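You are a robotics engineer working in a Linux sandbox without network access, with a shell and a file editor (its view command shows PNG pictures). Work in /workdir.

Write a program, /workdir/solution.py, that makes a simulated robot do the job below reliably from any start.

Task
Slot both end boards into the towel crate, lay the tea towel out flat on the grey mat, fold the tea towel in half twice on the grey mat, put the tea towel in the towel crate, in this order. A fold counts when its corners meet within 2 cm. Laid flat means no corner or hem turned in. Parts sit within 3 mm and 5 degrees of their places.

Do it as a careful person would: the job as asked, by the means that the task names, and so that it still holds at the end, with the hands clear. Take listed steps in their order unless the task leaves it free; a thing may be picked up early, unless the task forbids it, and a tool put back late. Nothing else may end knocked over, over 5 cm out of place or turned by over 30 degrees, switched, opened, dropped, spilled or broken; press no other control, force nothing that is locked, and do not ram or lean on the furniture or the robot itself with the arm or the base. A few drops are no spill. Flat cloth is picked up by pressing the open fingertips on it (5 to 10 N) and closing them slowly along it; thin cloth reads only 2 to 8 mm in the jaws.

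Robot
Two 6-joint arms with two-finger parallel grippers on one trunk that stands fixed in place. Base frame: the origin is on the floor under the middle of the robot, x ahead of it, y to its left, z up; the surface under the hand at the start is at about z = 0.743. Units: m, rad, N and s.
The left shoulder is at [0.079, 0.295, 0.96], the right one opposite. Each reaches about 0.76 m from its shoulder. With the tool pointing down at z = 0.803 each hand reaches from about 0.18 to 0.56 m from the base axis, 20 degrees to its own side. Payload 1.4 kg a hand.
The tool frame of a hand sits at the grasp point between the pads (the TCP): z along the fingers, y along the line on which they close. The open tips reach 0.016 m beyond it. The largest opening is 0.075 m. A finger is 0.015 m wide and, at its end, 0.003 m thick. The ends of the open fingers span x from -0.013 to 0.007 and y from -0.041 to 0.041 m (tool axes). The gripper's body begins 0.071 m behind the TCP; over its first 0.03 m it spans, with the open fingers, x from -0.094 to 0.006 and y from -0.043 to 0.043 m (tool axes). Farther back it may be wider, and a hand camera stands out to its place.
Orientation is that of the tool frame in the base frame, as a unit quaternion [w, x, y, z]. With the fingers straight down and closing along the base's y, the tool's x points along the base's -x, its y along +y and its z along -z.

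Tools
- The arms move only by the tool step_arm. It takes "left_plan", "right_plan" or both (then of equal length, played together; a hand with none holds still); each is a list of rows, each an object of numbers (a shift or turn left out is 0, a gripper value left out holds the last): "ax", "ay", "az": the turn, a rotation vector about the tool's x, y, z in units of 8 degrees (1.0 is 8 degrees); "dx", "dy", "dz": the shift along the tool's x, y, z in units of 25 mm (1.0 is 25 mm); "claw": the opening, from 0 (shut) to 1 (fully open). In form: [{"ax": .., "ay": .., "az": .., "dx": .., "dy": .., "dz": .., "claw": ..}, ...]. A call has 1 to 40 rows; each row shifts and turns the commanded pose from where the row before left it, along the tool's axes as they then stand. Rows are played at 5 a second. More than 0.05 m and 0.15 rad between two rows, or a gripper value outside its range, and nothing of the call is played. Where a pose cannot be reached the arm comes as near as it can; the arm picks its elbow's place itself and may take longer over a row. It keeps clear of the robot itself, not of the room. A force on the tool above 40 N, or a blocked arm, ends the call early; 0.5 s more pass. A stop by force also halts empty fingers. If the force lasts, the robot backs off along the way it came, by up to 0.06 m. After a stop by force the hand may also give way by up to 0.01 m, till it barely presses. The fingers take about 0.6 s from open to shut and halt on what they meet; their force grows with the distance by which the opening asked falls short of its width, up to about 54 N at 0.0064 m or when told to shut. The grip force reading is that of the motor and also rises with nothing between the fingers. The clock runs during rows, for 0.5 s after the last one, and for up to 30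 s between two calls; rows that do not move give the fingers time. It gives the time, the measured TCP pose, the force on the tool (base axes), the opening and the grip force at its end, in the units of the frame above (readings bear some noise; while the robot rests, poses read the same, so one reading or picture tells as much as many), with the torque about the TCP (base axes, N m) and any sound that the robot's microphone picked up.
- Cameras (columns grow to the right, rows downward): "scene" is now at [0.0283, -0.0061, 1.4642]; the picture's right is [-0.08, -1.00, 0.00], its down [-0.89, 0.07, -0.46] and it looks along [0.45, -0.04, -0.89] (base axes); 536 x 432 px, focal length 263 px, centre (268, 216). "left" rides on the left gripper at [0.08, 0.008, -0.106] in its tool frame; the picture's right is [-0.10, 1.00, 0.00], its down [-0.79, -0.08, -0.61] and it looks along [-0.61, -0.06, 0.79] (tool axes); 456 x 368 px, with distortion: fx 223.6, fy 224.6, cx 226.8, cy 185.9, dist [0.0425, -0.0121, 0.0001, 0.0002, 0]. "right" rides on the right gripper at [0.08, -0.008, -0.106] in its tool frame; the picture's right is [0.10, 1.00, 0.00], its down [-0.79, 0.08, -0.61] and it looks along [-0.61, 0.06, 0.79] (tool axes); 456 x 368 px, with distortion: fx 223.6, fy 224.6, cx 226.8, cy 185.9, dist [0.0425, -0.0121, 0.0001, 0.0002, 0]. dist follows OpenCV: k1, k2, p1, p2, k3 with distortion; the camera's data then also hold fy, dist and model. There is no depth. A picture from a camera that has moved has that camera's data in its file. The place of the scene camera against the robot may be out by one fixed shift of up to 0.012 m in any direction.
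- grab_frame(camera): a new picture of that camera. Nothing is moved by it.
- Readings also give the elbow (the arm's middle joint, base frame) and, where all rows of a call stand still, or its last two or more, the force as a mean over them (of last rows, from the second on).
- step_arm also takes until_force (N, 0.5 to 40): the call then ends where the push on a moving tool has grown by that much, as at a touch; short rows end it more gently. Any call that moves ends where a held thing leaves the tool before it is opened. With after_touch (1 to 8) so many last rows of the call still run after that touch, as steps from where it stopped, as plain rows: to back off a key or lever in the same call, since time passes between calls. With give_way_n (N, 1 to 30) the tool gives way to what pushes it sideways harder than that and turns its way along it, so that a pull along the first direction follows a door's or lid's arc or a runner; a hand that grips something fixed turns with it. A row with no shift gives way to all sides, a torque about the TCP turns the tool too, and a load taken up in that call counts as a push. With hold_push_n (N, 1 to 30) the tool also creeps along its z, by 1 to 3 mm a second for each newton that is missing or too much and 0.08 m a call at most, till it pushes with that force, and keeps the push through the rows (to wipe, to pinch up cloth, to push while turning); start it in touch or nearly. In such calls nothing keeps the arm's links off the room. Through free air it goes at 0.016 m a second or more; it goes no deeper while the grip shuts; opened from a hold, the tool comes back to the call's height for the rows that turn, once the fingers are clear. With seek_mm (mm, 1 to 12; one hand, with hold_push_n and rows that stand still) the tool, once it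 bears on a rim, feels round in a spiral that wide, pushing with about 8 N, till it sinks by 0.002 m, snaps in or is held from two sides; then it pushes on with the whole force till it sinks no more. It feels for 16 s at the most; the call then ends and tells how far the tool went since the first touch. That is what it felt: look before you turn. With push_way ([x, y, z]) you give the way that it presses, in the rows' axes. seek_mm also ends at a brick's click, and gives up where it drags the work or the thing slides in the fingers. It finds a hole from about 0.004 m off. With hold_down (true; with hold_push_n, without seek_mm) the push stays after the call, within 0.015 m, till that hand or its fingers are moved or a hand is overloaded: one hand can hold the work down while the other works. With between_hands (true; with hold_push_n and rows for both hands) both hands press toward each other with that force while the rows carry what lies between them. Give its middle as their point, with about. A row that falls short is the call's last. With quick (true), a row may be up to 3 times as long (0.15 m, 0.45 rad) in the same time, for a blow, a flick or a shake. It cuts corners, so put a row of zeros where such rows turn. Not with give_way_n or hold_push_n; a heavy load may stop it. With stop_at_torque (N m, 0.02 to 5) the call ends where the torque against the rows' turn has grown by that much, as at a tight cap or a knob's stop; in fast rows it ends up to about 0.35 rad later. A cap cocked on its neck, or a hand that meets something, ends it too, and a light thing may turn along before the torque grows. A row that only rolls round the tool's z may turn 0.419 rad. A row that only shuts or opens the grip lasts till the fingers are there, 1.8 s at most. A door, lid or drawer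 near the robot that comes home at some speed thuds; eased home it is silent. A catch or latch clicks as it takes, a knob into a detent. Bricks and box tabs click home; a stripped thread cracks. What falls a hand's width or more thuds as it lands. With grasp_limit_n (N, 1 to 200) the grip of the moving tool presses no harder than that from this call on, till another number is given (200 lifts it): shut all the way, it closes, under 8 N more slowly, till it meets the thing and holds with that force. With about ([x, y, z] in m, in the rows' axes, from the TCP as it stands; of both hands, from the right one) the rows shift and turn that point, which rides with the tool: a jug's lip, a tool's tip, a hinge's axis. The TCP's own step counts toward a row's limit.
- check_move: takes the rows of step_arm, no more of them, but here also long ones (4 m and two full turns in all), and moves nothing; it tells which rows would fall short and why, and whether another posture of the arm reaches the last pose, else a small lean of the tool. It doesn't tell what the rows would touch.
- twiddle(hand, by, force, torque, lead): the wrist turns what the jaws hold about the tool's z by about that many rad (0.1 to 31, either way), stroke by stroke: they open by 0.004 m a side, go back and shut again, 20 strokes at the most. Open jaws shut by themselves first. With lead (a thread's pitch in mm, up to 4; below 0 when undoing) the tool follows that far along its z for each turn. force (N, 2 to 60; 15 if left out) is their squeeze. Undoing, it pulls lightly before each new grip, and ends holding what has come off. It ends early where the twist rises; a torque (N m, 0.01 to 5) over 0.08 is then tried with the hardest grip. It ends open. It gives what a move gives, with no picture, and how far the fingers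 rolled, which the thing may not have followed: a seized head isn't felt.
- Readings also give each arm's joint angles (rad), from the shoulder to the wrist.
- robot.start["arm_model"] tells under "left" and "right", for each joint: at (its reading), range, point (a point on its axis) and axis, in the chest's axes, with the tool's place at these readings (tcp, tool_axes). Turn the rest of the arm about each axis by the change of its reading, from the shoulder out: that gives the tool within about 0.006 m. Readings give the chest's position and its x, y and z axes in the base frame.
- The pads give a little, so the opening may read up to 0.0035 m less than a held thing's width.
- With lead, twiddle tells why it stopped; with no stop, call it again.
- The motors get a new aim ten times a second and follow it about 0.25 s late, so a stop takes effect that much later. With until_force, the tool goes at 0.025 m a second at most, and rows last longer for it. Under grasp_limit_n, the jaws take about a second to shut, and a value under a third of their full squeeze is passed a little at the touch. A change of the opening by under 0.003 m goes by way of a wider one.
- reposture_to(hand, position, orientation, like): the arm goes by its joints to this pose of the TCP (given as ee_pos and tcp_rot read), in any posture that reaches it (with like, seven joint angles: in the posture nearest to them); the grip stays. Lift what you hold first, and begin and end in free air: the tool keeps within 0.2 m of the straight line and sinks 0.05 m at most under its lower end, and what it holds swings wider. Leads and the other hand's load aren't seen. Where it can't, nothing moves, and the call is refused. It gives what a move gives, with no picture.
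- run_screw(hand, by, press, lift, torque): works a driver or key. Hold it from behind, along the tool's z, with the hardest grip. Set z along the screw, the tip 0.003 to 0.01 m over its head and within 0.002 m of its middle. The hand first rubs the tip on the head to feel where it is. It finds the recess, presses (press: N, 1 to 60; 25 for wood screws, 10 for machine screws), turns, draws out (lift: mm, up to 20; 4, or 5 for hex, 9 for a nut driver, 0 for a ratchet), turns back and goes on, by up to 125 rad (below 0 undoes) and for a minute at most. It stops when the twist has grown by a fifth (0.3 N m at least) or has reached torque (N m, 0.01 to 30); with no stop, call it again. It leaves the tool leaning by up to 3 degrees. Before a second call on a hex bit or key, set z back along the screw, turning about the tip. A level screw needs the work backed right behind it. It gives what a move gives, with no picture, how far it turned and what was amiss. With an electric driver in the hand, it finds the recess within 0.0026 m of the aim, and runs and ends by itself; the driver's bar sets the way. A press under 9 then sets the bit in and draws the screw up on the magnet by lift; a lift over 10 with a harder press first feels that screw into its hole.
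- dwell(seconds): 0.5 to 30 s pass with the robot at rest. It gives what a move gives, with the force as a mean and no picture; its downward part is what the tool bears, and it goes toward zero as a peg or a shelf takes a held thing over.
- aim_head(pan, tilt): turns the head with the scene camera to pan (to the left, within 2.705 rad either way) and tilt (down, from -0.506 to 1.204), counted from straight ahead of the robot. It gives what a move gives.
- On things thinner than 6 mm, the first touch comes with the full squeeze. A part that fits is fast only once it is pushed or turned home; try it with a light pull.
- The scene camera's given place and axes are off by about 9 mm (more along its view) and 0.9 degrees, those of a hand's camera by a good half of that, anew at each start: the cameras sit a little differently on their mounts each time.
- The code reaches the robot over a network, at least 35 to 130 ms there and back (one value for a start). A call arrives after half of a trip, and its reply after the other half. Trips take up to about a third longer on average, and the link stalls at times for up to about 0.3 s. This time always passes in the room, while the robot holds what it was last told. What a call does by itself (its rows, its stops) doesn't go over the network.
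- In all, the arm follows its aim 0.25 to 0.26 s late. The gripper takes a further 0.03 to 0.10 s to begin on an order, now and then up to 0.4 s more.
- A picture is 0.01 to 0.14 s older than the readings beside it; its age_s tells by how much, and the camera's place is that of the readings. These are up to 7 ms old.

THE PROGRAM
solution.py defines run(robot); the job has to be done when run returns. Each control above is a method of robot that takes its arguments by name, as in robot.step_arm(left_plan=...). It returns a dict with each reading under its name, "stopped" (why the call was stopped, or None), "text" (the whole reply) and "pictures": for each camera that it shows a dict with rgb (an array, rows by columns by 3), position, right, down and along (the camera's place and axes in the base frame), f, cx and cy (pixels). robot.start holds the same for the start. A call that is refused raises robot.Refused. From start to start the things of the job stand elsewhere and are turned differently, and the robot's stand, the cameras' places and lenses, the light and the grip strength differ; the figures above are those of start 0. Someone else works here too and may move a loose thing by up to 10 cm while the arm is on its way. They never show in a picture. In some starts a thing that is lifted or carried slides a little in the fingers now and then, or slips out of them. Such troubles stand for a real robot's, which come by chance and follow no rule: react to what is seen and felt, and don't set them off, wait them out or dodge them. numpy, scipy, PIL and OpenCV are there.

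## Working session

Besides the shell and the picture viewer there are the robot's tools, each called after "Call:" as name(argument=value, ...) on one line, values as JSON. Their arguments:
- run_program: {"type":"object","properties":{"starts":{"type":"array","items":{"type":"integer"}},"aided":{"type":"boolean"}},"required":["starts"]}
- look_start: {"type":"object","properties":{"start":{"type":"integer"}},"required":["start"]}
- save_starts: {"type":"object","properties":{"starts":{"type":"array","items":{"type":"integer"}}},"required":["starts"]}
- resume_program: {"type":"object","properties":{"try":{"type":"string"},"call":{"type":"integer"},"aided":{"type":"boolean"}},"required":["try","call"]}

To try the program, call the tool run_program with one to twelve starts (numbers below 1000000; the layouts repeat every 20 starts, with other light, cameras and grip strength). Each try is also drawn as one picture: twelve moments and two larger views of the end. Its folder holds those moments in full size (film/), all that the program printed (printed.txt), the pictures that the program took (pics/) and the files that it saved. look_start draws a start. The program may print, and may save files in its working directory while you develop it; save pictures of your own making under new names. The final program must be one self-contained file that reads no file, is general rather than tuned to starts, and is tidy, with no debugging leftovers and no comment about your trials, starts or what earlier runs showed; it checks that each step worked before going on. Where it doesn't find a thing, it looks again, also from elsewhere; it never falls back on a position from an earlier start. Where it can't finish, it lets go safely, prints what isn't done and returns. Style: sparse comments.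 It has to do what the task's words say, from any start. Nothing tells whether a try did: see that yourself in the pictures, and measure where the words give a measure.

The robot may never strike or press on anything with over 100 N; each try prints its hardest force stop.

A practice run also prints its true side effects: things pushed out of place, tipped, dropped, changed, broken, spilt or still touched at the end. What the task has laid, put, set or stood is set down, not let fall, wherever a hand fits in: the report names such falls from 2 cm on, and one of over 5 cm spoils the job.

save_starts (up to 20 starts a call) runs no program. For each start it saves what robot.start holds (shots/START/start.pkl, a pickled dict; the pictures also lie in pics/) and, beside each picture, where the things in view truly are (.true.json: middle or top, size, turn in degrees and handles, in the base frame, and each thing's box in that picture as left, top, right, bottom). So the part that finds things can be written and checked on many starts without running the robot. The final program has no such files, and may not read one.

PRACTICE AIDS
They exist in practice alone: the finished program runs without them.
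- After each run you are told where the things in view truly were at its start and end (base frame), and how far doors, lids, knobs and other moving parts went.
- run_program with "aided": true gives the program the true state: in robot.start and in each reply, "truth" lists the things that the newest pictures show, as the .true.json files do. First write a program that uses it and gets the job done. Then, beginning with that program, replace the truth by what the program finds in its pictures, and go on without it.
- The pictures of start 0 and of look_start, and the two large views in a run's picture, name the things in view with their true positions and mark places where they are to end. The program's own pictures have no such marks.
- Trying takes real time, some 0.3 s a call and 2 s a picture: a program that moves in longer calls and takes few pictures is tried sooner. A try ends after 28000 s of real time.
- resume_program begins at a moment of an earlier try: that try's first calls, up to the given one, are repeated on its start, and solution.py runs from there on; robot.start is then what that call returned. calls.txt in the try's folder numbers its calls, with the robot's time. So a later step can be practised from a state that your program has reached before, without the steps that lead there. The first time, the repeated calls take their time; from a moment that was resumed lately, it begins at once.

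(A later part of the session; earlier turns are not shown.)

```bash
cd /workdir && cat src/g_spread.py src/h_fold.py
```

```text
# ---------------------------------------------------------------- laying the towel out

SKEW = -0.2


def corner_holds(corner, width, along=None):
    """Holds that pinch a corner along either hem or between them, the cheaper the nearer to a given way."""
    holds = []
    for side in (-1, 0, 1):
        inward = level(heading(corner.inward) + side * np.pi / 4)
        aside = level(heading(corner.inward) - side * np.pi / 4) * (V['inset'] if side else 0.003)
        cost = 0.0 if along is None else 5 * (1 - inward @ along)
        holds.append(Hold(corner.point + inward * (V['margin'] + width) + aside, inward, width, corner, cost))
    return holds


def rough_holds(outline, rim_point):
    """Wide holds just inside a point of the rim, or on a corner there."""
    near = outline.points[np.linalg.norm(outline.points - rim_point, axis=1) < 0.06]
    mark = Corner(rim_point, unit(near.mean(0) - rim_point), 0.0)
    ways = [level(heading(mark.inward) + turned) for turned in np.arange(-2, 2) * np.pi / 4]
    holds = [Hold(rim_point + (0.024 + 0.01 * way @ mark.inward) * mark.inward + 0.03 * way, way, 0.06, mark, 1.3 - 0.3 * way @ mark.inward)
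             for way in ways]
    for corner in outline.corners:
        if corner.quality > 0.4 and norm(corner.point - rim_point) < 0.04:
            holds += corner_holds(corner, V['width'])
    return holds


class Spreader:
    """Opens the towel by hanging it from ever better holds and drawing it over the mat."""

    def __init__(self, hands):
        self.hands, self.world, self.body = hands, hands.world, hands.body
        self.middle = self.world.frames["mat"][:3, 3] + (0, 0.005, 0)
        self.chance = np.random.default_rng(0)

    def take_anywhere(self, outline):
        centre = outline.points.mean(0)
        best = None, np.inf
        for angle in np.arange(8) * np.pi / 4:
            point = outline.rim[(outline.rim @ level(angle)).argmax()]
            hand = HANDS[int(point[1] < 0)]
            holds, cost = self.hands.choose({hand: rough_holds(outline, point)})
            cost += 3 * abs(norm((point - self.body.arms[hand].base)[:2]) - 0.4) - 10 * norm(point - centre) + self.chance.random()
            best = min(best, (holds, cost), key=lambda option: option[1])
        if best[0] is None:
            raise Failed("the towel is out of reach")
        self.hands.pinch(best[0])
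        return next(iter(best[0]))

    def take_outmost(self, hand, outline, points, angle):
        """Pinches the towel at that of these points which lies farthest toward a heading, or near it."""
        for turned in (0, 0.5, -0.5, 1, -1):
            holds, _ = self.hands.choose({hand: rough_holds(outline, points[(points @ level(angle + turned)).argmax()])})
            if holds:
                return self.hands.pinch(holds)
            points = outline.rim
        raise Failed("the towel is out of reach")

    def trail(self, hand):
        """Hangs the towel from one hand and draws it over the mat; the other hand takes the corner that trails."""
        hands, side, y = self.hands, SIDE[hand], self.middle[1]
        start = hands.tip(hand)
        hands.carry({hand: [at(start, max(start[2], 0.9)), (0.46, start[1], 1.13), (0.5, y + side * 0.1, 1.23), (0.5, y - side * 0.03, 1.2)]},
                    {hand: downward(-side * 0.7)}, 0.22)
        hands.carry({hand: [(0.5, y - side * 0.03, 1.14), (0.46, y + side * 0.12, 1.02), (0.42, y + side * 0.27, 0.92),
                            (0.41, y + side * 0.38, 0.9)]}, {hand: downward()}, 0.15)
        for _ in range(3):
            outline, tip = hands.outline(), hands.tip(hand)
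            tail = outline.rim[(outline.rim[:, 1] * side).argmin()]
            short = side * (y - tail[1])
            if short < 0.0 or abs(tip[1]) > 0.5:
                break
            hands.carry({hand: [tip + (0, side * (short + 0.04), 0)]}, {hand: downward()}, 0.12)
        self.take_outmost(OTHER[hand], outline, outline.rim, -side * np.pi / 2)

    def hang(self):
        """Lifts the towel between both hands and draws it taut; returns its span."""
        hands, body = self.hands, self.body
        half = max(hands.span() / 2 - 0.003, 0.08)
        hands.swing({hand: np.array([0.46, self.middle[1] + SIDE[hand] * half, 1.1]) for hand in HANDS}, dict.fromkeys(HANDS, downward()))
        span = hands.tauten()
        if V['shake'] and span > 0.28:
            dev_look(self.world, 'unshaken')
            steps = ([(0, 0.07, 0), (0, 0.07, 0), (0, 0.005, 0), (0, 0.005, 0)] * 3 if V['shake'] == 1
                     else [(0, 0.04, 0), *[(0.06, 0.04, 0.03), (0, 0.04, 0), (-0.06, 0.04, -0.03)] * 3, (0, 0.04, 0), (0, 0.04, 0)]) + [(0, 0, 0)] * 2
            body.step({hand: [(hands.eased(hand, shifted(body.aim(hand), (x, -SIDE[hand] * y, z))), None) for x, y, z in steps] for hand in HANDS}, quick=True)
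            span = hands.tauten()
            dev_look(self.world, 'shaken')
        return span

    def drape(self, x, y):
        """Lays the towel that hangs from both hands over the mat, so that they end at x."""
        half = min(self.hands.span(), 0.46) / 2
        goals = {hand: Hold((x, y + SIDE[hand] * half), level(0), 0) for hand in HANDS}
        for goal in goals.values():
            goal.rotation = downward()
        toward = x < self.middle[0]
        self.hands.lay(goals, laying(level(np.pi * toward), TOWEL[1] - 0.02, 0.08 if toward else x - 0.51))

    def take_neighbour(self, hand):
        """Lets go, and pinches the corner at the end of the long hem that runs from the other hand."""
        hands = self.hands
        released, held = (at(hands.tip(which), CLOTH_Z) for which in (hand, OTHER[hand]))
        hands.let_go([hand])
        self.body.park([hand])
        outline = hands.outline()
        corners = [corner.point for corner in outline.corners
                   if corner.quality > 0.3 and corner.point[0] > released[0] + 0.1 and norm(corner.point - held) > 0.31]
        note('neighbours', [(mm(c.point), round(c.quality, 2), round(norm(c.point - held), 2)) for c in outline.corners])
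        self.take_outmost(hand, outline, np.array(corners) if corners else outline.rim, 0.46 * SIDE[hand])

    def open_up(self, outline):
        """From any heap to a towel that lies about open."""
        hands, hand = self.hands, self.take_anywhere(outline)
        for _ in range(4):
            self.trail(hand)
            if self.hang() > 0.36:
                self.drape(0.3, self.middle[1] + 0.03)
                self.take_neighbour(hand)
                if 0.3 < self.hang() < TOWEL[0]:
                    self.drape(0.59, self.middle[1])
                    hands.let_go(HANDS)
                    return
                hand = OTHER[hand]
            self.body.jaws({hand: OPENING})
            self.body.park([hand])
            hand = OTHER[hand]
        raise Failed("the towel does not come open")

    def hem_holds(self, sheet, hem):
        """The best holds of both hands on the ends of a hem, and their cost."""
        options = []
        for left, right in (hem, hem[::-1]):
            along = unit(right.point - left.point)
            ends = {"left": (left, unit(along + V['kind'] * 9 * left.inward)), "right": (right, unit(-along + V['kind'] * 9 * right.inward))}
            if along[1] < 0.3:
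                options.append(self.hands.choose({hand: corner_holds(corner, V['width'], way) if corner.quality > 0.2
                                                  else rough_holds(sheet.outline, corner.point) for hand, (corner, way) in ends.items()}))
        return min(options, key=lambda option: option[1])

    def relay(self, sheet):
        """Takes a long hem by its corners and lays the towel down anew, the same face up."""
        hands, options = self.hands, []
        for hem in sheet.sides[::2]:
            holds, cost = self.hem_holds(sheet, hem)
            if holds:
                left, right = (holds[hand].mark.point for hand in HANDS)
                toward = np.cross(left - right, UP) @ (sheet.centre - left) > 0
                options.append((0.3 * cost - min(corner.quality for corner in hem) - 0.4 * toward + 0.3 * self.chance.random(), toward, holds))
        if not options:
            return self.open_up(sheet.outline)
        _, toward, holds = min(options, key=lambda option: option[0])
        note('relay', toward)
        hands.pinch(holds)
        way = level(SKEW + np.pi * toward)
        goals = conveying(holds, self.middle + ((-0.015, 0, 0) if toward else (-0.025, 0.014, 0)) + way * TOWEL[1] / 2, np.pi / 2 + SKEW)
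        if min(hold.mark.quality for hold in holds.values()) > 0.5:
            slack = TOWEL[0] - norm(holds["left"].mark.point - holds["right"].mark.point)
            for hand, goal in goals.items():
                goal.point += SIDE[hand] * np.clip(slack, 0, 0.04) / 2 * level(np.pi / 2 + SKEW)
        goals = hands.choose({hand: [goal] for hand, goal in goals.items()})[0] or goals
        hands.lay(goals, laying(way, TOWEL[1] - 0.01, 0.14 if toward else 0.05))
        hands.unpinch(goals)

    def smooth(self, sheet):
        """Strokes the corners of an open towel out to where they belong."""
        hands = self.hands
        points = np.array([corner.point for corner in sheet.corners])
        along, across = unit(points[1] + points[2] - points[0] - points[3]), unit(points[2] + points[3] - points[0] - points[1])
        along = unit(along - 0.3 * across * (along @ across))
        across = unit(across - along * (along @ across))
        places = points.mean(0) + np.array([(-1, -1), (1, -1), (1, 1), (-1, 1)]) * (TOWEL / 2 + 0.004) @ [along, across]
        for hem in ((0, 1), (2, 3)):
            ends = dict(zip(HANDS, sorted(hem, key=lambda number: -points[number, 1])))
            shifts = {hand: places[number] - points[number] for hand, number in ends.items()}
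            corners = {hand: sheet.corners[number] for hand, number in ends.items()}
            holds, _ = hands.choose({hand: [Hold(corner.point + 0.022 * corner.inward, level(heading(corner.inward) + turned), 0.004, corner, even=True)
                                            for turned in np.arange(4) * np.pi / 4] for hand, corner in corners.items()})
            note('smooth', {h: mm(s[:2]) for h, s in shifts.items()}, bool(holds))
            if holds and max(map(norm, shifts.values())) > 0.01:
                hands.stroke(holds, shifts)

    def put_down(self):
        """Lays whatever is held on the mat and lets go."""
        hands = self.hands
        held = [hand for hand in HANDS if hands.holds(hand)]
        if len(held) == 1 and hands.tip(held[0])[2] > 0.8:
            hand = held[0]
            self.body.park([OTHER[hand]])
            line = np.linspace((0.45, self.middle[1] - SIDE[hand] * 0.05, 1.05), (0.36, self.middle[1] + SIDE[hand] * 0.17, 0.77), 4)
            hands.carry({hand: line}, {hand: downward()})
        elif held and hands.tip(held[0])[2] > 0.8:
            self.drape(0.32, self.middle[1])
        if held:
            hands.let_go(held)


# ---------------------------------------------------------------- folding and stowing

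def middle_of(sheet, side):
    a, b = (corner.point for corner in side)
    inward = np.cross(UP, unit(b - a))
    return sheet.outline.edge((a + b) / 2, inward * np.sign(inward @ (sheet.centre - a)))


class Folder:
    """Folds by lifting the towel along the line of the crease, so that its halves hang together, and laying it down."""

    def __init__(self, hands):
        self.hands, self.world, self.body = hands, hands.world, hands.body

    def crease_holds(self, sheet, sides, inset):
        marks = [middle_of(sheet, side) for side in sides]
        ends = [[Hold(mark.point + inset * mark.inward, level(heading(mark.inward) + np.pi / 2 + turned), V['crease'], mark, 2 * turned ** 2, even=True)
                 for turned in (-0.3, 0, 0.3)] for mark in marks]
        holds, cost = min((self.hands.choose(dict(zip(HANDS, order))) for order in (ends, ends[::-1])), key=lambda option: option[1])
        note('crease cost', cost)
        if holds is None:
            raise Failed("the towel is out of reach")
        return holds

    def fold(self, sheet, sides, length, inset, slant):
        """Folds along the line between the middles of two sides; the crease is to end within slant of the robot's y."""
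        hands, plans = self.hands, []
        holds = self.crease_holds(sheet, sides, inset)
        hands.pinch(holds)
        depth, now = length / 2 - V['crease'] / 2, heading(holds["left"].point - holds["right"].point)
        for across, side, shift in itertools.product(np.pi / 2 + slant, (-1, 1), ((-0.03, 0.01, 0), (-0.03, 0.05, 0))[:1 + (length > 0.4 or inset > 0.015)]):
            way = level(across + side * np.pi / 2)
            goals = conveying(holds, self.world.frames["mat"][:3, 3] + shift + way * (depth - length / 4), across)
            if abs(wrap(across - now)) < 1.7:
                plans.append((hands.strain(goals, laying(way, depth)) + 0.1 * abs(wrap(across - now)), goals, way, shift))
        cost, goals, way, shift = min(plans, key=lambda plan: plan[0])
        note('lay cost', cost, round(np.degrees(heading(way))), shift)
        hands.rise(HANDS, 0.025)
        hands.lay(goals, laying(way, depth))
        hands.leave_crease(goals, way, V['sweep'])
        return way, shift

    def stow(self, sheet, side):
        hands, mark = self.hands, middle_of(sheet, side)
        holds = hands.chosen({"right": [Hold(mark.point + mark.inward * (V['edge'] + V['crease']), mark.inward, V['crease'], mark)]}, V['tilt'])
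        hands.pinch(holds)
        self.body.look('right')
        hold, crate = holds["right"], self.world.frames["crate"]
        length = np.ptp(sheet.outline.points @ mark.inward)
        depth = length - norm(hold.point - hold.mark.point)
        way = -crate[:3, 0]
        end = at(crate[:3, 3] + way * 0.095, TABLE_Z + PLANK)
        goal = Hold(end, -way, hold.width)
        goal.point, goal.rotation = end, downward(heading(way) + np.pi / 2)
        hands.swing({"right": hold.point + UP * (depth + 0.11) + mark.inward * depth / 2}, {"right": hold.rotation}, 0.12)
        dev_look(self.world, 'lifted')
        hands.swing({"right": at(crate[:3, 3], MAT_Z + depth + 0.11)}, {"right": goal.rotation}, 0.15)
        hands.lay({"right": goal}, laying(way, depth, min(0.245 - depth, 0.13)))
        hands.leave_crease({"right": goal}, way, 0.01)
```

```bash
cd /workdir && cat src/d_world.py src/e_outline.py
```

```text
# ---------------------------------------------------------------- the things of the job

TABLE_Z, MAT_Z = 0.74, 0.743
MAT = 0.49
TABLE = np.array([1.2, 0.7])
CRATE = np.array([0.358, 0.252, 0.06])
PLANK = 0.008
SLOT_X = 0.165
BOARD = np.array([0.234, 0.008, 0.066])
BOARDS = ("first board", "second board")
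REST = np.array([0.14, 0.08, 0.02])
TOWEL = np.array([0.45, 0.30])
BALL = np.array([unit(way) for way in itertools.product((-1, 0, 1), repeat=3)])


def furniture():
    boxes = [Box("table", "table", (0, 0, -0.001), (*TABLE, 0.002)),
             Box("mat", "mat", (0, 0, 0.0015), (MAT, MAT, 0.003)),
             Box("crate", "wood", (0, 0, PLANK / 2), (*CRATE[:2], PLANK)),
             Box("rest", "wood", (0, 0, REST[2] / 2), REST),
             *(Box(part, "board", (0, 0, 0), BOARD) for part in BOARDS)]
    for side in (-1, 1):
        boxes.append(Box("crate", "wood", (0, side * (CRATE[1] - PLANK) / 2, CRATE[2] / 2), (CRATE[0], PLANK, CRATE[2])))
        for x in (-SLOT_X - 0.0088, -SLOT_X + 0.0088, SLOT_X - 0.0088, SLOT_X + 0.0088):
            centre = (x, side * (CRATE[1] / 2 - 1.5 * PLANK), (CRATE[2] + PLANK) / 2)
            boxes.append(Box("crate", "wood", centre, (0.0075, PLANK, CRATE[2] - PLANK), fine=True))
    return boxes


def finger_ends(width):
    return np.array([[0.007, side * (width / 2 + 0.0015), 0.0135] for side in (-1, 1)])


def hand_outline(width):
    """Points along the outer edges of the fingers, the gripper's body and the camera, in the tool frame."""
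    tip, half = (0, 0.003, TIP), np.array([0, width / 2, 0])
    lines = [np.linspace(half + tip + np.array([x, 0, 0]), half + root, 12)
             for x, root in ((0.007, (0, 0.032, -0.056)), (-0.008, (-0.08, 0.012, -0.056)), (0, (-0.04, 0.03, -0.056)))]
    lines += [np.linspace((-0.094, 0, -0.071), (-0.094, 0.045, -0.071), 5), np.linspace((0.1, 0.022, -0.09), (0.115, 0.022, -0.115), 4)]
    points = np.vstack(lines)
    return np.vstack([points, points * (1, -1, 1)])


def gripper_mask(view, mount, width):
    """Where the hand's own fingers and body show in its camera."""
    mask = np.zeros(view.rgb.shape[:2], np.uint8)
    shapes = [[(x, y, z) for x, z in ((-0.004, -0.055), (-0.07, -0.055), (-0.02, -0.14)) for y in (-0.07, 0.07)]]
    for side in (-1, 1):
        outline = [(0.006, 0, TIP), (0.006, 0.004, TIP), (-0.013, 0, TIP), (-0.001, 0.019, -0.02), (-0.004, 0.032, -0.056),
                   (-0.004, 0, -0.056), (-0.08, 0, -0.056)]
        shapes.append([(x, side * (width / 2 + y), z) for x, y, z in outline])
    for shape in shapes:
        cv2.fillConvexPoly(mask, cv2.convexHull(np.int32(view.project(np.array(shape), mount).round())), 1)
    return cv2.dilate(mask, np.ones((3, 3)))


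def find_fingertips(views, mount, width):
    """Pixels of both fingertips: the fingers are what stays dark in all pictures of a hand's camera."""
    brightest = np.max([view.smooth.max(2) for view in views], axis=0)
    tips = []
    for column, row in np.int32(views[0].project(finger_ends(width), mount)):
        window = brightest[row - 40:row + 60, column - 45:column + 45]
        finger, ground = np.percentile(window[-20:], 15), np.percentile(window[15:50], 25)
        fine = cv2.resize(window, None, fx=4, fy=4, interpolation=cv2.INTER_LINEAR)
        labels, count = ndimage.label(fine < (finger + ground) / 2)
        if count == 0 or ground < finger + 25:
            return None
        rows, columns = np.nonzero(labels == np.bincount(labels[-80:].ravel(), minlength=2)[1:].argmax() + 1)
        end = rows < rows.min() + 12
        tips.append((np.array([columns[end].mean(), rows.min()]) + 0.5) / 4 - 0.5 + (column - 45, row - 40))
    return np.array(tips)


def largest(mask):
    labels, count = ndimage.label(mask)
    return labels == np.bincount(labels.ravel())[1:].argmax() + 1 if count else np.zeros(mask.shape, bool)


def disc(radius):
    return cv2.getStructuringElement(cv2.MORPH_ELLIPSE, (2 * int(radius) + 1,) * 2)


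def morph(mask, operation, radius):
    return cv2.morphologyEx(mask.astype(np.uint8), operation, disc(radius)) > 0


def hull(mask):
    return cv2.fillConvexPoly(np.zeros(mask.shape, np.uint8), cv2.convexHull(cv2.findNonZero(mask.astype(np.uint8))), 1) > 0


def wooden(rgb):
    return (rgb[..., 1] > 1.25 * rgb[..., 2]) & (rgb[..., 0] > 50)


def reddish(rgb):
    return (rgb[..., 0] > 1.17 * rgb[..., 1] + 5) & (rgb[..., 1] < 1.17 * rgb[..., 2])


class Chart:
    """A picture redrawn as seen from straight above; rows run along x and columns along y."""

    def __init__(self, view, z, centre, size, step):
        self.z, self.step = z, step
        self.origin = np.asarray(centre)[:2] - np.asarray(size) / 2
        cells = np.stack(np.indices(np.int32(np.broadcast_to(size, 2) / step)), -1)
        self.points = self.point(cells)
        self.pixels = view.project(self.points).clip(-9, 9999)
        self.rgb = sample(view.smooth, self.pixels)
        self.seen = sample(view.hidden, self.pixels, cv2.BORDER_CONSTANT, 1) == 0

    def point(self, cells):
        xy = self.origin + self.step * np.asarray(cells, float)
        return np.concatenate([xy, np.full_like(xy[..., :1], self.z)], -1)

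    def cell(self, points):
        return (np.asarray(points)[..., :2] - self.origin) / self.step

    def frame(self, mask, area, spread=1.8):
        """The frame of the rectangle round a region of about that area, its x along the longer side."""
        if not 1 / spread < mask.sum() * self.step ** 2 / area < spread:
            return None
        corners = cv2.boxPoints(cv2.minAreaRect(np.float32(self.points[mask][:, :2])))
        side = max(np.diff(corners[:3], axis=0), key=norm)
        return pose(at(corners.mean(0), TABLE_Z), turn(UP * wrap(heading(side), np.pi)))


class World:
    """Where the things are, and pictures whose cameras have been placed against them."""

    SLIDING = np.array([1, 1, 0, 0, 0, 4.0])

    def __init__(self, body):
        self.body = body
        self.boxes = furniture()
        self.frames = {}
        self.head = np.eye(4)
        self.mount = {}

    def refine(self, view, loose, reaches, sway=np.zeros((6, 6)), fixed=(), mount=np.eye(4)):
        """Fits loose parts (with the spread of each freedom) and the camera (with the root of its covariance)."""
        carrier = view.pose @ inverse(mount)

        def arrange(values):
            frames = dict(self.frames)
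            for part, by in zip(loose, values[6:].reshape(-1, 6)):
                by = by * loose[part]
                frames[part] = frames[part] @ pose(by[:3], turn(by[3:]))
            return frames, nudged(carrier, sway @ values[:6]) @ mount

        boxes = [box for box in self.boxes if box.part in self.frames]
        values, doubt, matches = align(view, boxes, arrange, 6 + 6 * len(loose), (*loose, *fixed), reaches)
        return Fit(*arrange(values), sway @ values[:6], sway @ doubt[:6, :6] @ sway.T, matches)

    def survey(self):
        """Finds the table, the mat and the crate, and sets the scene camera right against them."""
        self.body.park()
        for pan, tilt in ((0.0, 1.1), (-0.2, 1.0), (0.2, 1.0), (0.0, 1.2)):
            self.body.state = self.body.robot.aim_head(pan=pan, tilt=tilt)
            if self.find_furniture(self.body.look("scene")):
                return
        raise Failed("the mat and the crate are not to be seen")

    def find_furniture(self, view):
        rgb = Chart(view, TABLE_Z, (0.55, 0), (0.9, 1.6), 0.004).rgb + 4
        blueness = np.log(rgb[..., 2] / rgb[..., 0])
        blue = largest(morph((blueness > np.percentile(blueness, 90) - 0.14) & (rgb[..., 2] > 100), cv2.MORPH_OPEN, 1))
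        if not blue.any():
            return False
        view.smooth *= np.float32(COLOURS["table"] / np.median(rgb[blue] - 4, axis=0))
        chart = Chart(view, TABLE_Z, (0.55, 0), (0.9, 1.6), 0.004)
        table = hull(blue)
        dark = largest(morph(table & (chart.rgb.max(2) < 135) & ~wooden(chart.rgb), cv2.MORPH_OPEN, 2))
        found = {"table": chart.frame(table, TABLE.prod()), "mat": chart.frame(dark, MAT ** 2)}
        if any(frame is None for frame in found.values()):
            return False
        self.frames.update(found)
        if not self.find_wood(view):
            return False
        loose = dict.fromkeys(("table", "mat", "crate"), 0.03 * self.SLIDING)
        fit = self.refine(view, loose, (14, 7, 3, 2), np.diag([0.008] * 3 + [0.012] * 3))
        self.frames, self.head = fit.frames, inverse(view.told) @ fit.camera
        return min(fit.share("mat"), fit.share("crate")) > 0.4

    def find_wood(self, view):
        """Roughly places the crate and the board rest: the two wooden things on the table."""
        high, low = (Chart(view, TABLE_Z + z, (0.55, 0), (0.9, 1.6), 0.004) for z in (0.035, 0.012))
        on_table = self.within("table", low.points, TABLE / 2 + 0.008)
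        crate = high.frame(largest(morph(wooden(high.rgb) & on_table, cv2.MORPH_OPEN, 4)), CRATE[:2].prod())
        if crate is None:
            return False
        self.frames["crate"] = crate
        rest = wooden(low.rgb) & self.within("table", low.points, TABLE / 2 - 0.015) & ~self.within("crate", low.points, CRATE[:2] / 2 + 0.07)
        rest = largest(morph(morph(rest, cv2.MORPH_OPEN, 1), cv2.MORPH_CLOSE, 6))
        rest = low.frame(rest, 0.7 * REST[:2].prod(), spread=2.5)
        if rest is not None:
            self.frames["rest"] = rest
        return True

    def find_crate(self, view):
        if self.find_wood(view):
            fit = self.refine(view, {"crate": 0.03 * self.SLIDING}, (10, 5, 3, 2))
            self.frames = fit.frames
            if fit.share("crate") > 0.3:
                return
        raise Failed("the crate is not to be seen")

    def cover_arms(self, view, hands):
        for hand in hands:
            for *centre, radius in self.body.arms[hand].balls(self.body.tool(hand), self.body.width(hand)):
                ring = centre + 1.1 * radius * BALL
                if apply(inverse(view.pose), ring)[:, 2].min() > 0.01:
                    cv2.fillConvexPoly(view.hidden, cv2.convexHull(np.int32(view.project(ring).clip(-3000, 3000))), 1)

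    def off_things(self, tool, width):
        """How far a hand stays from the walls of the crate and from the boards."""
        points = apply(tool, hand_outline(width))
        gaps = []
        for box in self.boxes:
            if box.part in self.frames and box.half[2] > 0.005 and not box.fine:
                beyond = np.abs(apply(inverse(self.frames[box.part]), points) - box.centre) - box.half
                gaps.append((np.linalg.norm(np.maximum(beyond, 0), axis=1) + np.minimum(beyond.max(1), 0)).min())
        return min(gaps)

    def within(self, part, points, half):
        return (np.abs(apply(inverse(self.frames[part]), points)[..., :2]) < half).all(-1)

    def balance(self, view):
        """Takes the colour cast out of a picture by the mat and the table in it."""
        pixels = np.stack(np.meshgrid(*(np.arange(2, n, 6) for n in view.rgb.shape[1::-1])), -1).reshape(-1, 2)
        pixels = pixels[view.hidden[pixels[:, 1], pixels[:, 0]] == 0]
        points = view.on_level(pixels, TABLE_Z)
        expected = np.where(self.within("mat", points, MAT / 2)[:, None], COLOURS["mat"], COLOURS["table"])
        gains = np.log(expected / (view.smooth[pixels[:, 1], pixels[:, 0]] + 1))[self.within("table", points, TABLE / 2)]
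        gain = np.zeros(3)
        for radius in (0.4, 0.2, 0.12):
            near = np.abs(gains - gain).max(1, initial=0) < radius
            if near.sum() > 30:
                gain = np.median(gains[near], axis=0)
        view.smooth *= np.float32(np.exp(gain))

    def overview(self):
        view = self.body.look("scene")
        view.pose = view.told @ self.head
        self.cover_arms(view, HANDS)
        self.balance(view)
        return view

    def peek(self, hand):
        return self.place(hand, self.body.look(hand), self.body.told(hand), self.body.width(hand), [OTHER[hand]])

    def place(self, hand, view, told, width, others=()):
        """Finds where a hand's camera was from the furniture it shows, and lets the arm learn from that."""
        drift, mount = self.body.drift[hand], self.mount[hand]
        view.pose = drift.true(told) @ mount
        view.hidden = gripper_mask(view, mount, width)
        self.cover_arms(view, others)
        self.balance(view)
        uncovered = view.hidden
        view.hidden = uncovered | morph(reddish(view.smooth), cv2.MORPH_DILATE, 14)
        fit = self.refine(view, {"crate": 0.002 * self.SLIDING}, (22, 11, 5, 3, 2)[2 * drift.settled:],
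                          np.linalg.cholesky(drift.covariance(told)), ("mat", "table"), mount)
        view.hidden = uncovered
        view.agreement = fit.share()
        if fit.count() > 50 and fit.share() > 0.45:
            drift.learn(told, fit.change, fit.doubt)
            view.pose = fit.camera
        return view

    def calibrate(self):
        """Shows each hand's camera the mat from several postures."""
        body, shots = self.body, {hand: [] for hand in HANDS}
        stances = [(0.33, 0.30, 0.97, -0.2, 0.0), (0.50, 0.27, 0.92, -1.3, 0.2), (0.42, 0.17, 0.92, 0.8, 0.0),
                   (0.36, 0.19, 0.92, -1.6, 0.1), (0.50, 0.17, 0.92, -0.2, 0.3), (0.48, 0.44, 0.92, 0.0, 0.0), (0.36, 0.44, 0.92, 0.2, 0.0)]
        for number, (x, y, z, yaw, lean) in enumerate(stances):
            body.travel({hand: body.in_reach(hand, pose((x, SIDE[hand] * y, z), downward(SIDE[hand] * yaw, lean, -0.6 * SIDE[hand])))
                         for hand in HANDS}, width=OPENING)
            for hand in HANDS:
                shots[hand].append((body.look(hand), body.told(hand), body.width(hand)))
            if number >= 5 and all([self.find_mount(hand, shots[hand]) for hand in HANDS]):
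                break
        for hand in HANDS:
            self.find_drift(hand, shots[hand])

    def find_drift(self, hand, shots):
        """Fits the pictures in turn, from other guesses for the wrist's error till they agree well."""
        body, trials = self.body, []
        for number, wrist in enumerate(itertools.product((0.0, 0.06, -0.06), repeat=2)):
            body.drift[hand] = Drift(body.arms[hand], wrist)
            first = (number + 1) % len(shots)
            trials.append((np.mean([self.place(hand, *shot).agreement for shot in shots[first:] + shots[:first]]), body.drift[hand]))
            if trials[-1][0] > 0.72:
                break
        note('drift', hand, [round(float(t[0]), 2) for t in trials])
        body.drift[hand] = max(trials, key=lambda trial: trial[0])[1]
        body.drift[hand].settled = True

    def find_mount(self, hand, shots):
        view, told, width = shots[0]
        mount = self.mount[hand] = inverse(told) @ view.told
        tips = find_fingertips([shot[0] for shot in shots], mount, width)
        if tips is None:
            return False
        spread = np.repeat([0.005, 0.008], 3)
        fit = optimize.least_squares(
            lambda v: np.r_[(view.project(finger_ends(width), nudged(mount, v * spread)) - tips).ravel() / 0.3, v], np.zeros(6))
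        if fit.cost < 20:
            self.mount[hand] = nudged(mount, fit.x * spread)
        return fit.cost < 20


# ---------------------------------------------------------------- seeing the towel

CLOTH_Z = MAT_Z + 0.002
STRIPE = 0.0375


class Corner:
    """A corner of the towel's outline, with the way along its middle into the cloth."""

    def __init__(self, point, inward, quality):
        self.point, self.inward, self.quality = point, inward, quality


class Outline:
    """The towel in a chart: its area, its rim and those corners at which two hems meet."""

    def __init__(self, chart):
        self.chart, rgb = chart, chart.rgb
        red = reddish(rgb) & chart.seen
        warmth = rgb[..., 0] / (rgb[..., 2] + 1)
        light = ((rgb[..., 0] > 145) & (warmth > 0.87) | (rgb[..., 0] > 70) & (warmth > 1.02)) & ~wooden(rgb)
        mask = (red | light) & chart.seen & morph(red, cv2.MORPH_DILATE, 0.034 / chart.step)
        mask = ndimage.binary_fill_holes(morph(mask, cv2.MORPH_CLOSE, 0.005 / chart.step))
        labels, count = ndimage.label(morph(mask, cv2.MORPH_OPEN, 1))
        stripes = ndimage.sum(red, labels, np.arange(count + 1)) * chart.step ** 2
        self.mask = (labels > 0) & (stripes > max(1e-4, 0.05 * stripes[1:].max(initial=0)))[labels]
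        self.points = chart.points[self.mask]
        self.area = len(self.points) * chart.step ** 2
        self.clear = ~morph(np.pad(~chart.seen[1:-1, 1:-1], 1, constant_values=True), cv2.MORPH_DILATE, 3)
        self.loops = [loop[:, 0, ::-1] for loop in cv2.findContours(self.mask.astype(np.uint8), cv2.RETR_EXTERNAL, cv2.CHAIN_APPROX_NONE)[0]]
        self.rim = chart.point(np.concatenate([np.zeros((0, 2)), *(loop[self.clear[tuple(loop.T)]] for loop in self.loops)]))
        self.redness = np.log((rgb[..., 0] + 4) / (rgb[..., 1] + 4))
        self.corners = [corner for loop in self.loops for corner in self.corners_of(loop)]

    def weave(self, point, radius):
        """The direction of the stripes round a point, times four, as a complex number that is 1 long where they agree."""
        offsets = (self.points - point)[:, :2]
        near = np.linalg.norm(offsets, axis=1) < radius
        if near.sum() < 20:
            return 0j
        redness = self.redness[self.mask][near]
        angles = np.linspace(0, np.pi, 24, endpoint=False)
        waves = np.exp(2j * np.pi / STRIPE * offsets[near] @ np.array([np.cos(angles), np.sin(angles)]))
        power = np.abs((redness - redness.mean()) @ waves) ** 4 + 1e-12
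        return power @ np.exp(4j * angles) / power.sum()

    def edge(self, point, inward, reach=0.04):
        """The rim near a point, as met by one who comes along inward."""
        offsets = self.points - point
        near = (np.abs(offsets @ np.cross(UP, inward)) < 0.012) & (np.abs(offsets @ inward) < reach)
        if not near.any():
            raise Failed("the towel is no longer where it was seen")
        return Corner(point + inward * (offsets[near] @ inward).min(), inward, 0.0)

    def corners_of(self, loop):
        points = ndimage.gaussian_filter1d(self.chart.point(loop), 1.0, axis=0, mode="wrap")
        run = np.r_[0, np.cumsum(np.linalg.norm(np.diff(points, axis=0), axis=1))]
        even = np.searchsorted(run, np.arange(0, run[-1], 0.002))
        points, clear = points[even], self.clear[tuple(loop[even].T)]
        if len(points) < 60:
            return
        ahead, behind = np.roll(points, -12, 0) - points, points - np.roll(points, 12, 0)
        bend = -np.arctan2(np.cross(behind, ahead)[:, 2], (behind * ahead).sum(1)) * np.sign(cv2.contourArea(np.float32(loop[:, ::-1]), True))
        for index in np.nonzero((bend > 0.9) & (bend == ndimage.maximum_filter1d(bend, 21, mode="wrap")))[0]:
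            if not clear[np.arange(index - 14, index + 15) % len(points)].all():
                continue
            sides = [(index + way * np.arange(4, 22)) % len(points) for way in (1, -1)]
            sides = [points[side[clear[side]]] for side in sides]
            ways = [np.linalg.svd(side - side.mean(0))[2][0] for side in sides]
            ways = [way * np.sign(way @ (side[-1] - side[0])) for way, side in zip(ways, sides)]
            if abs(ways[0] @ ways[1]) > 0.5:
                continue
            along = np.linalg.lstsq(np.c_[ways[0], -ways[1]], sides[1].mean(0) - sides[0].mean(0), rcond=None)[0][0]
            tip, inward = sides[0].mean(0) + along * ways[0], unit(ways[0] + ways[1])
            weave = self.weave(tip + 0.035 * inward, 0.048)
            twist = abs(np.angle(-weave * np.exp(-4j * heading(inward)))) / 4
            faults = np.array([ways[0] @ ways[1] / 0.35, twist / 0.2, norm(tip - points[index]) / 0.012, max(0.45 - abs(weave), 0) / 0.3])
            quality = float(np.exp(-faults @ faults))
            if quality > 0.1:
                yield Corner(tip, inward, quality)


class Sheet:
    """An outline taken as a rectangle: its corners in turn, the first two on a long side."""

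    def __init__(self, outline):
        self.outline, self.centre, self.corners = outline, outline.points.mean(0), []
        box = cv2.boxPoints(cv2.minAreaRect(np.float32(outline.points[:, :2])))
        box = np.roll(box, int(norm(box[1] - box[0]) < norm(box[2] - box[1])), 0)
        for before, point, after in zip(np.roll(box, 1, 0), box, np.roll(box, -1, 0)):
            inward = at(unit(unit(before - point) + unit(after - point)), 0)
            outmost = Corner(outline.points[(outline.points @ inward).argmin()], inward, 0.0)
            found = [corner for corner in outline.corners if corner.inward @ inward > 0.8 and norm(corner.point - outmost.point) < 0.04]
            self.corners.append(max([outmost, *found], key=lambda corner: corner.quality))
        self.sides = list(zip(self.corners, self.corners[1:] + self.corners[:1]))
        self.lengths = np.array([norm(a.point - b.point) for a, b in self.sides]).reshape(2, 2)
        self.share = outline.area / TOWEL.prod()
        self.square = min(corner.quality for corner in self.corners)
```

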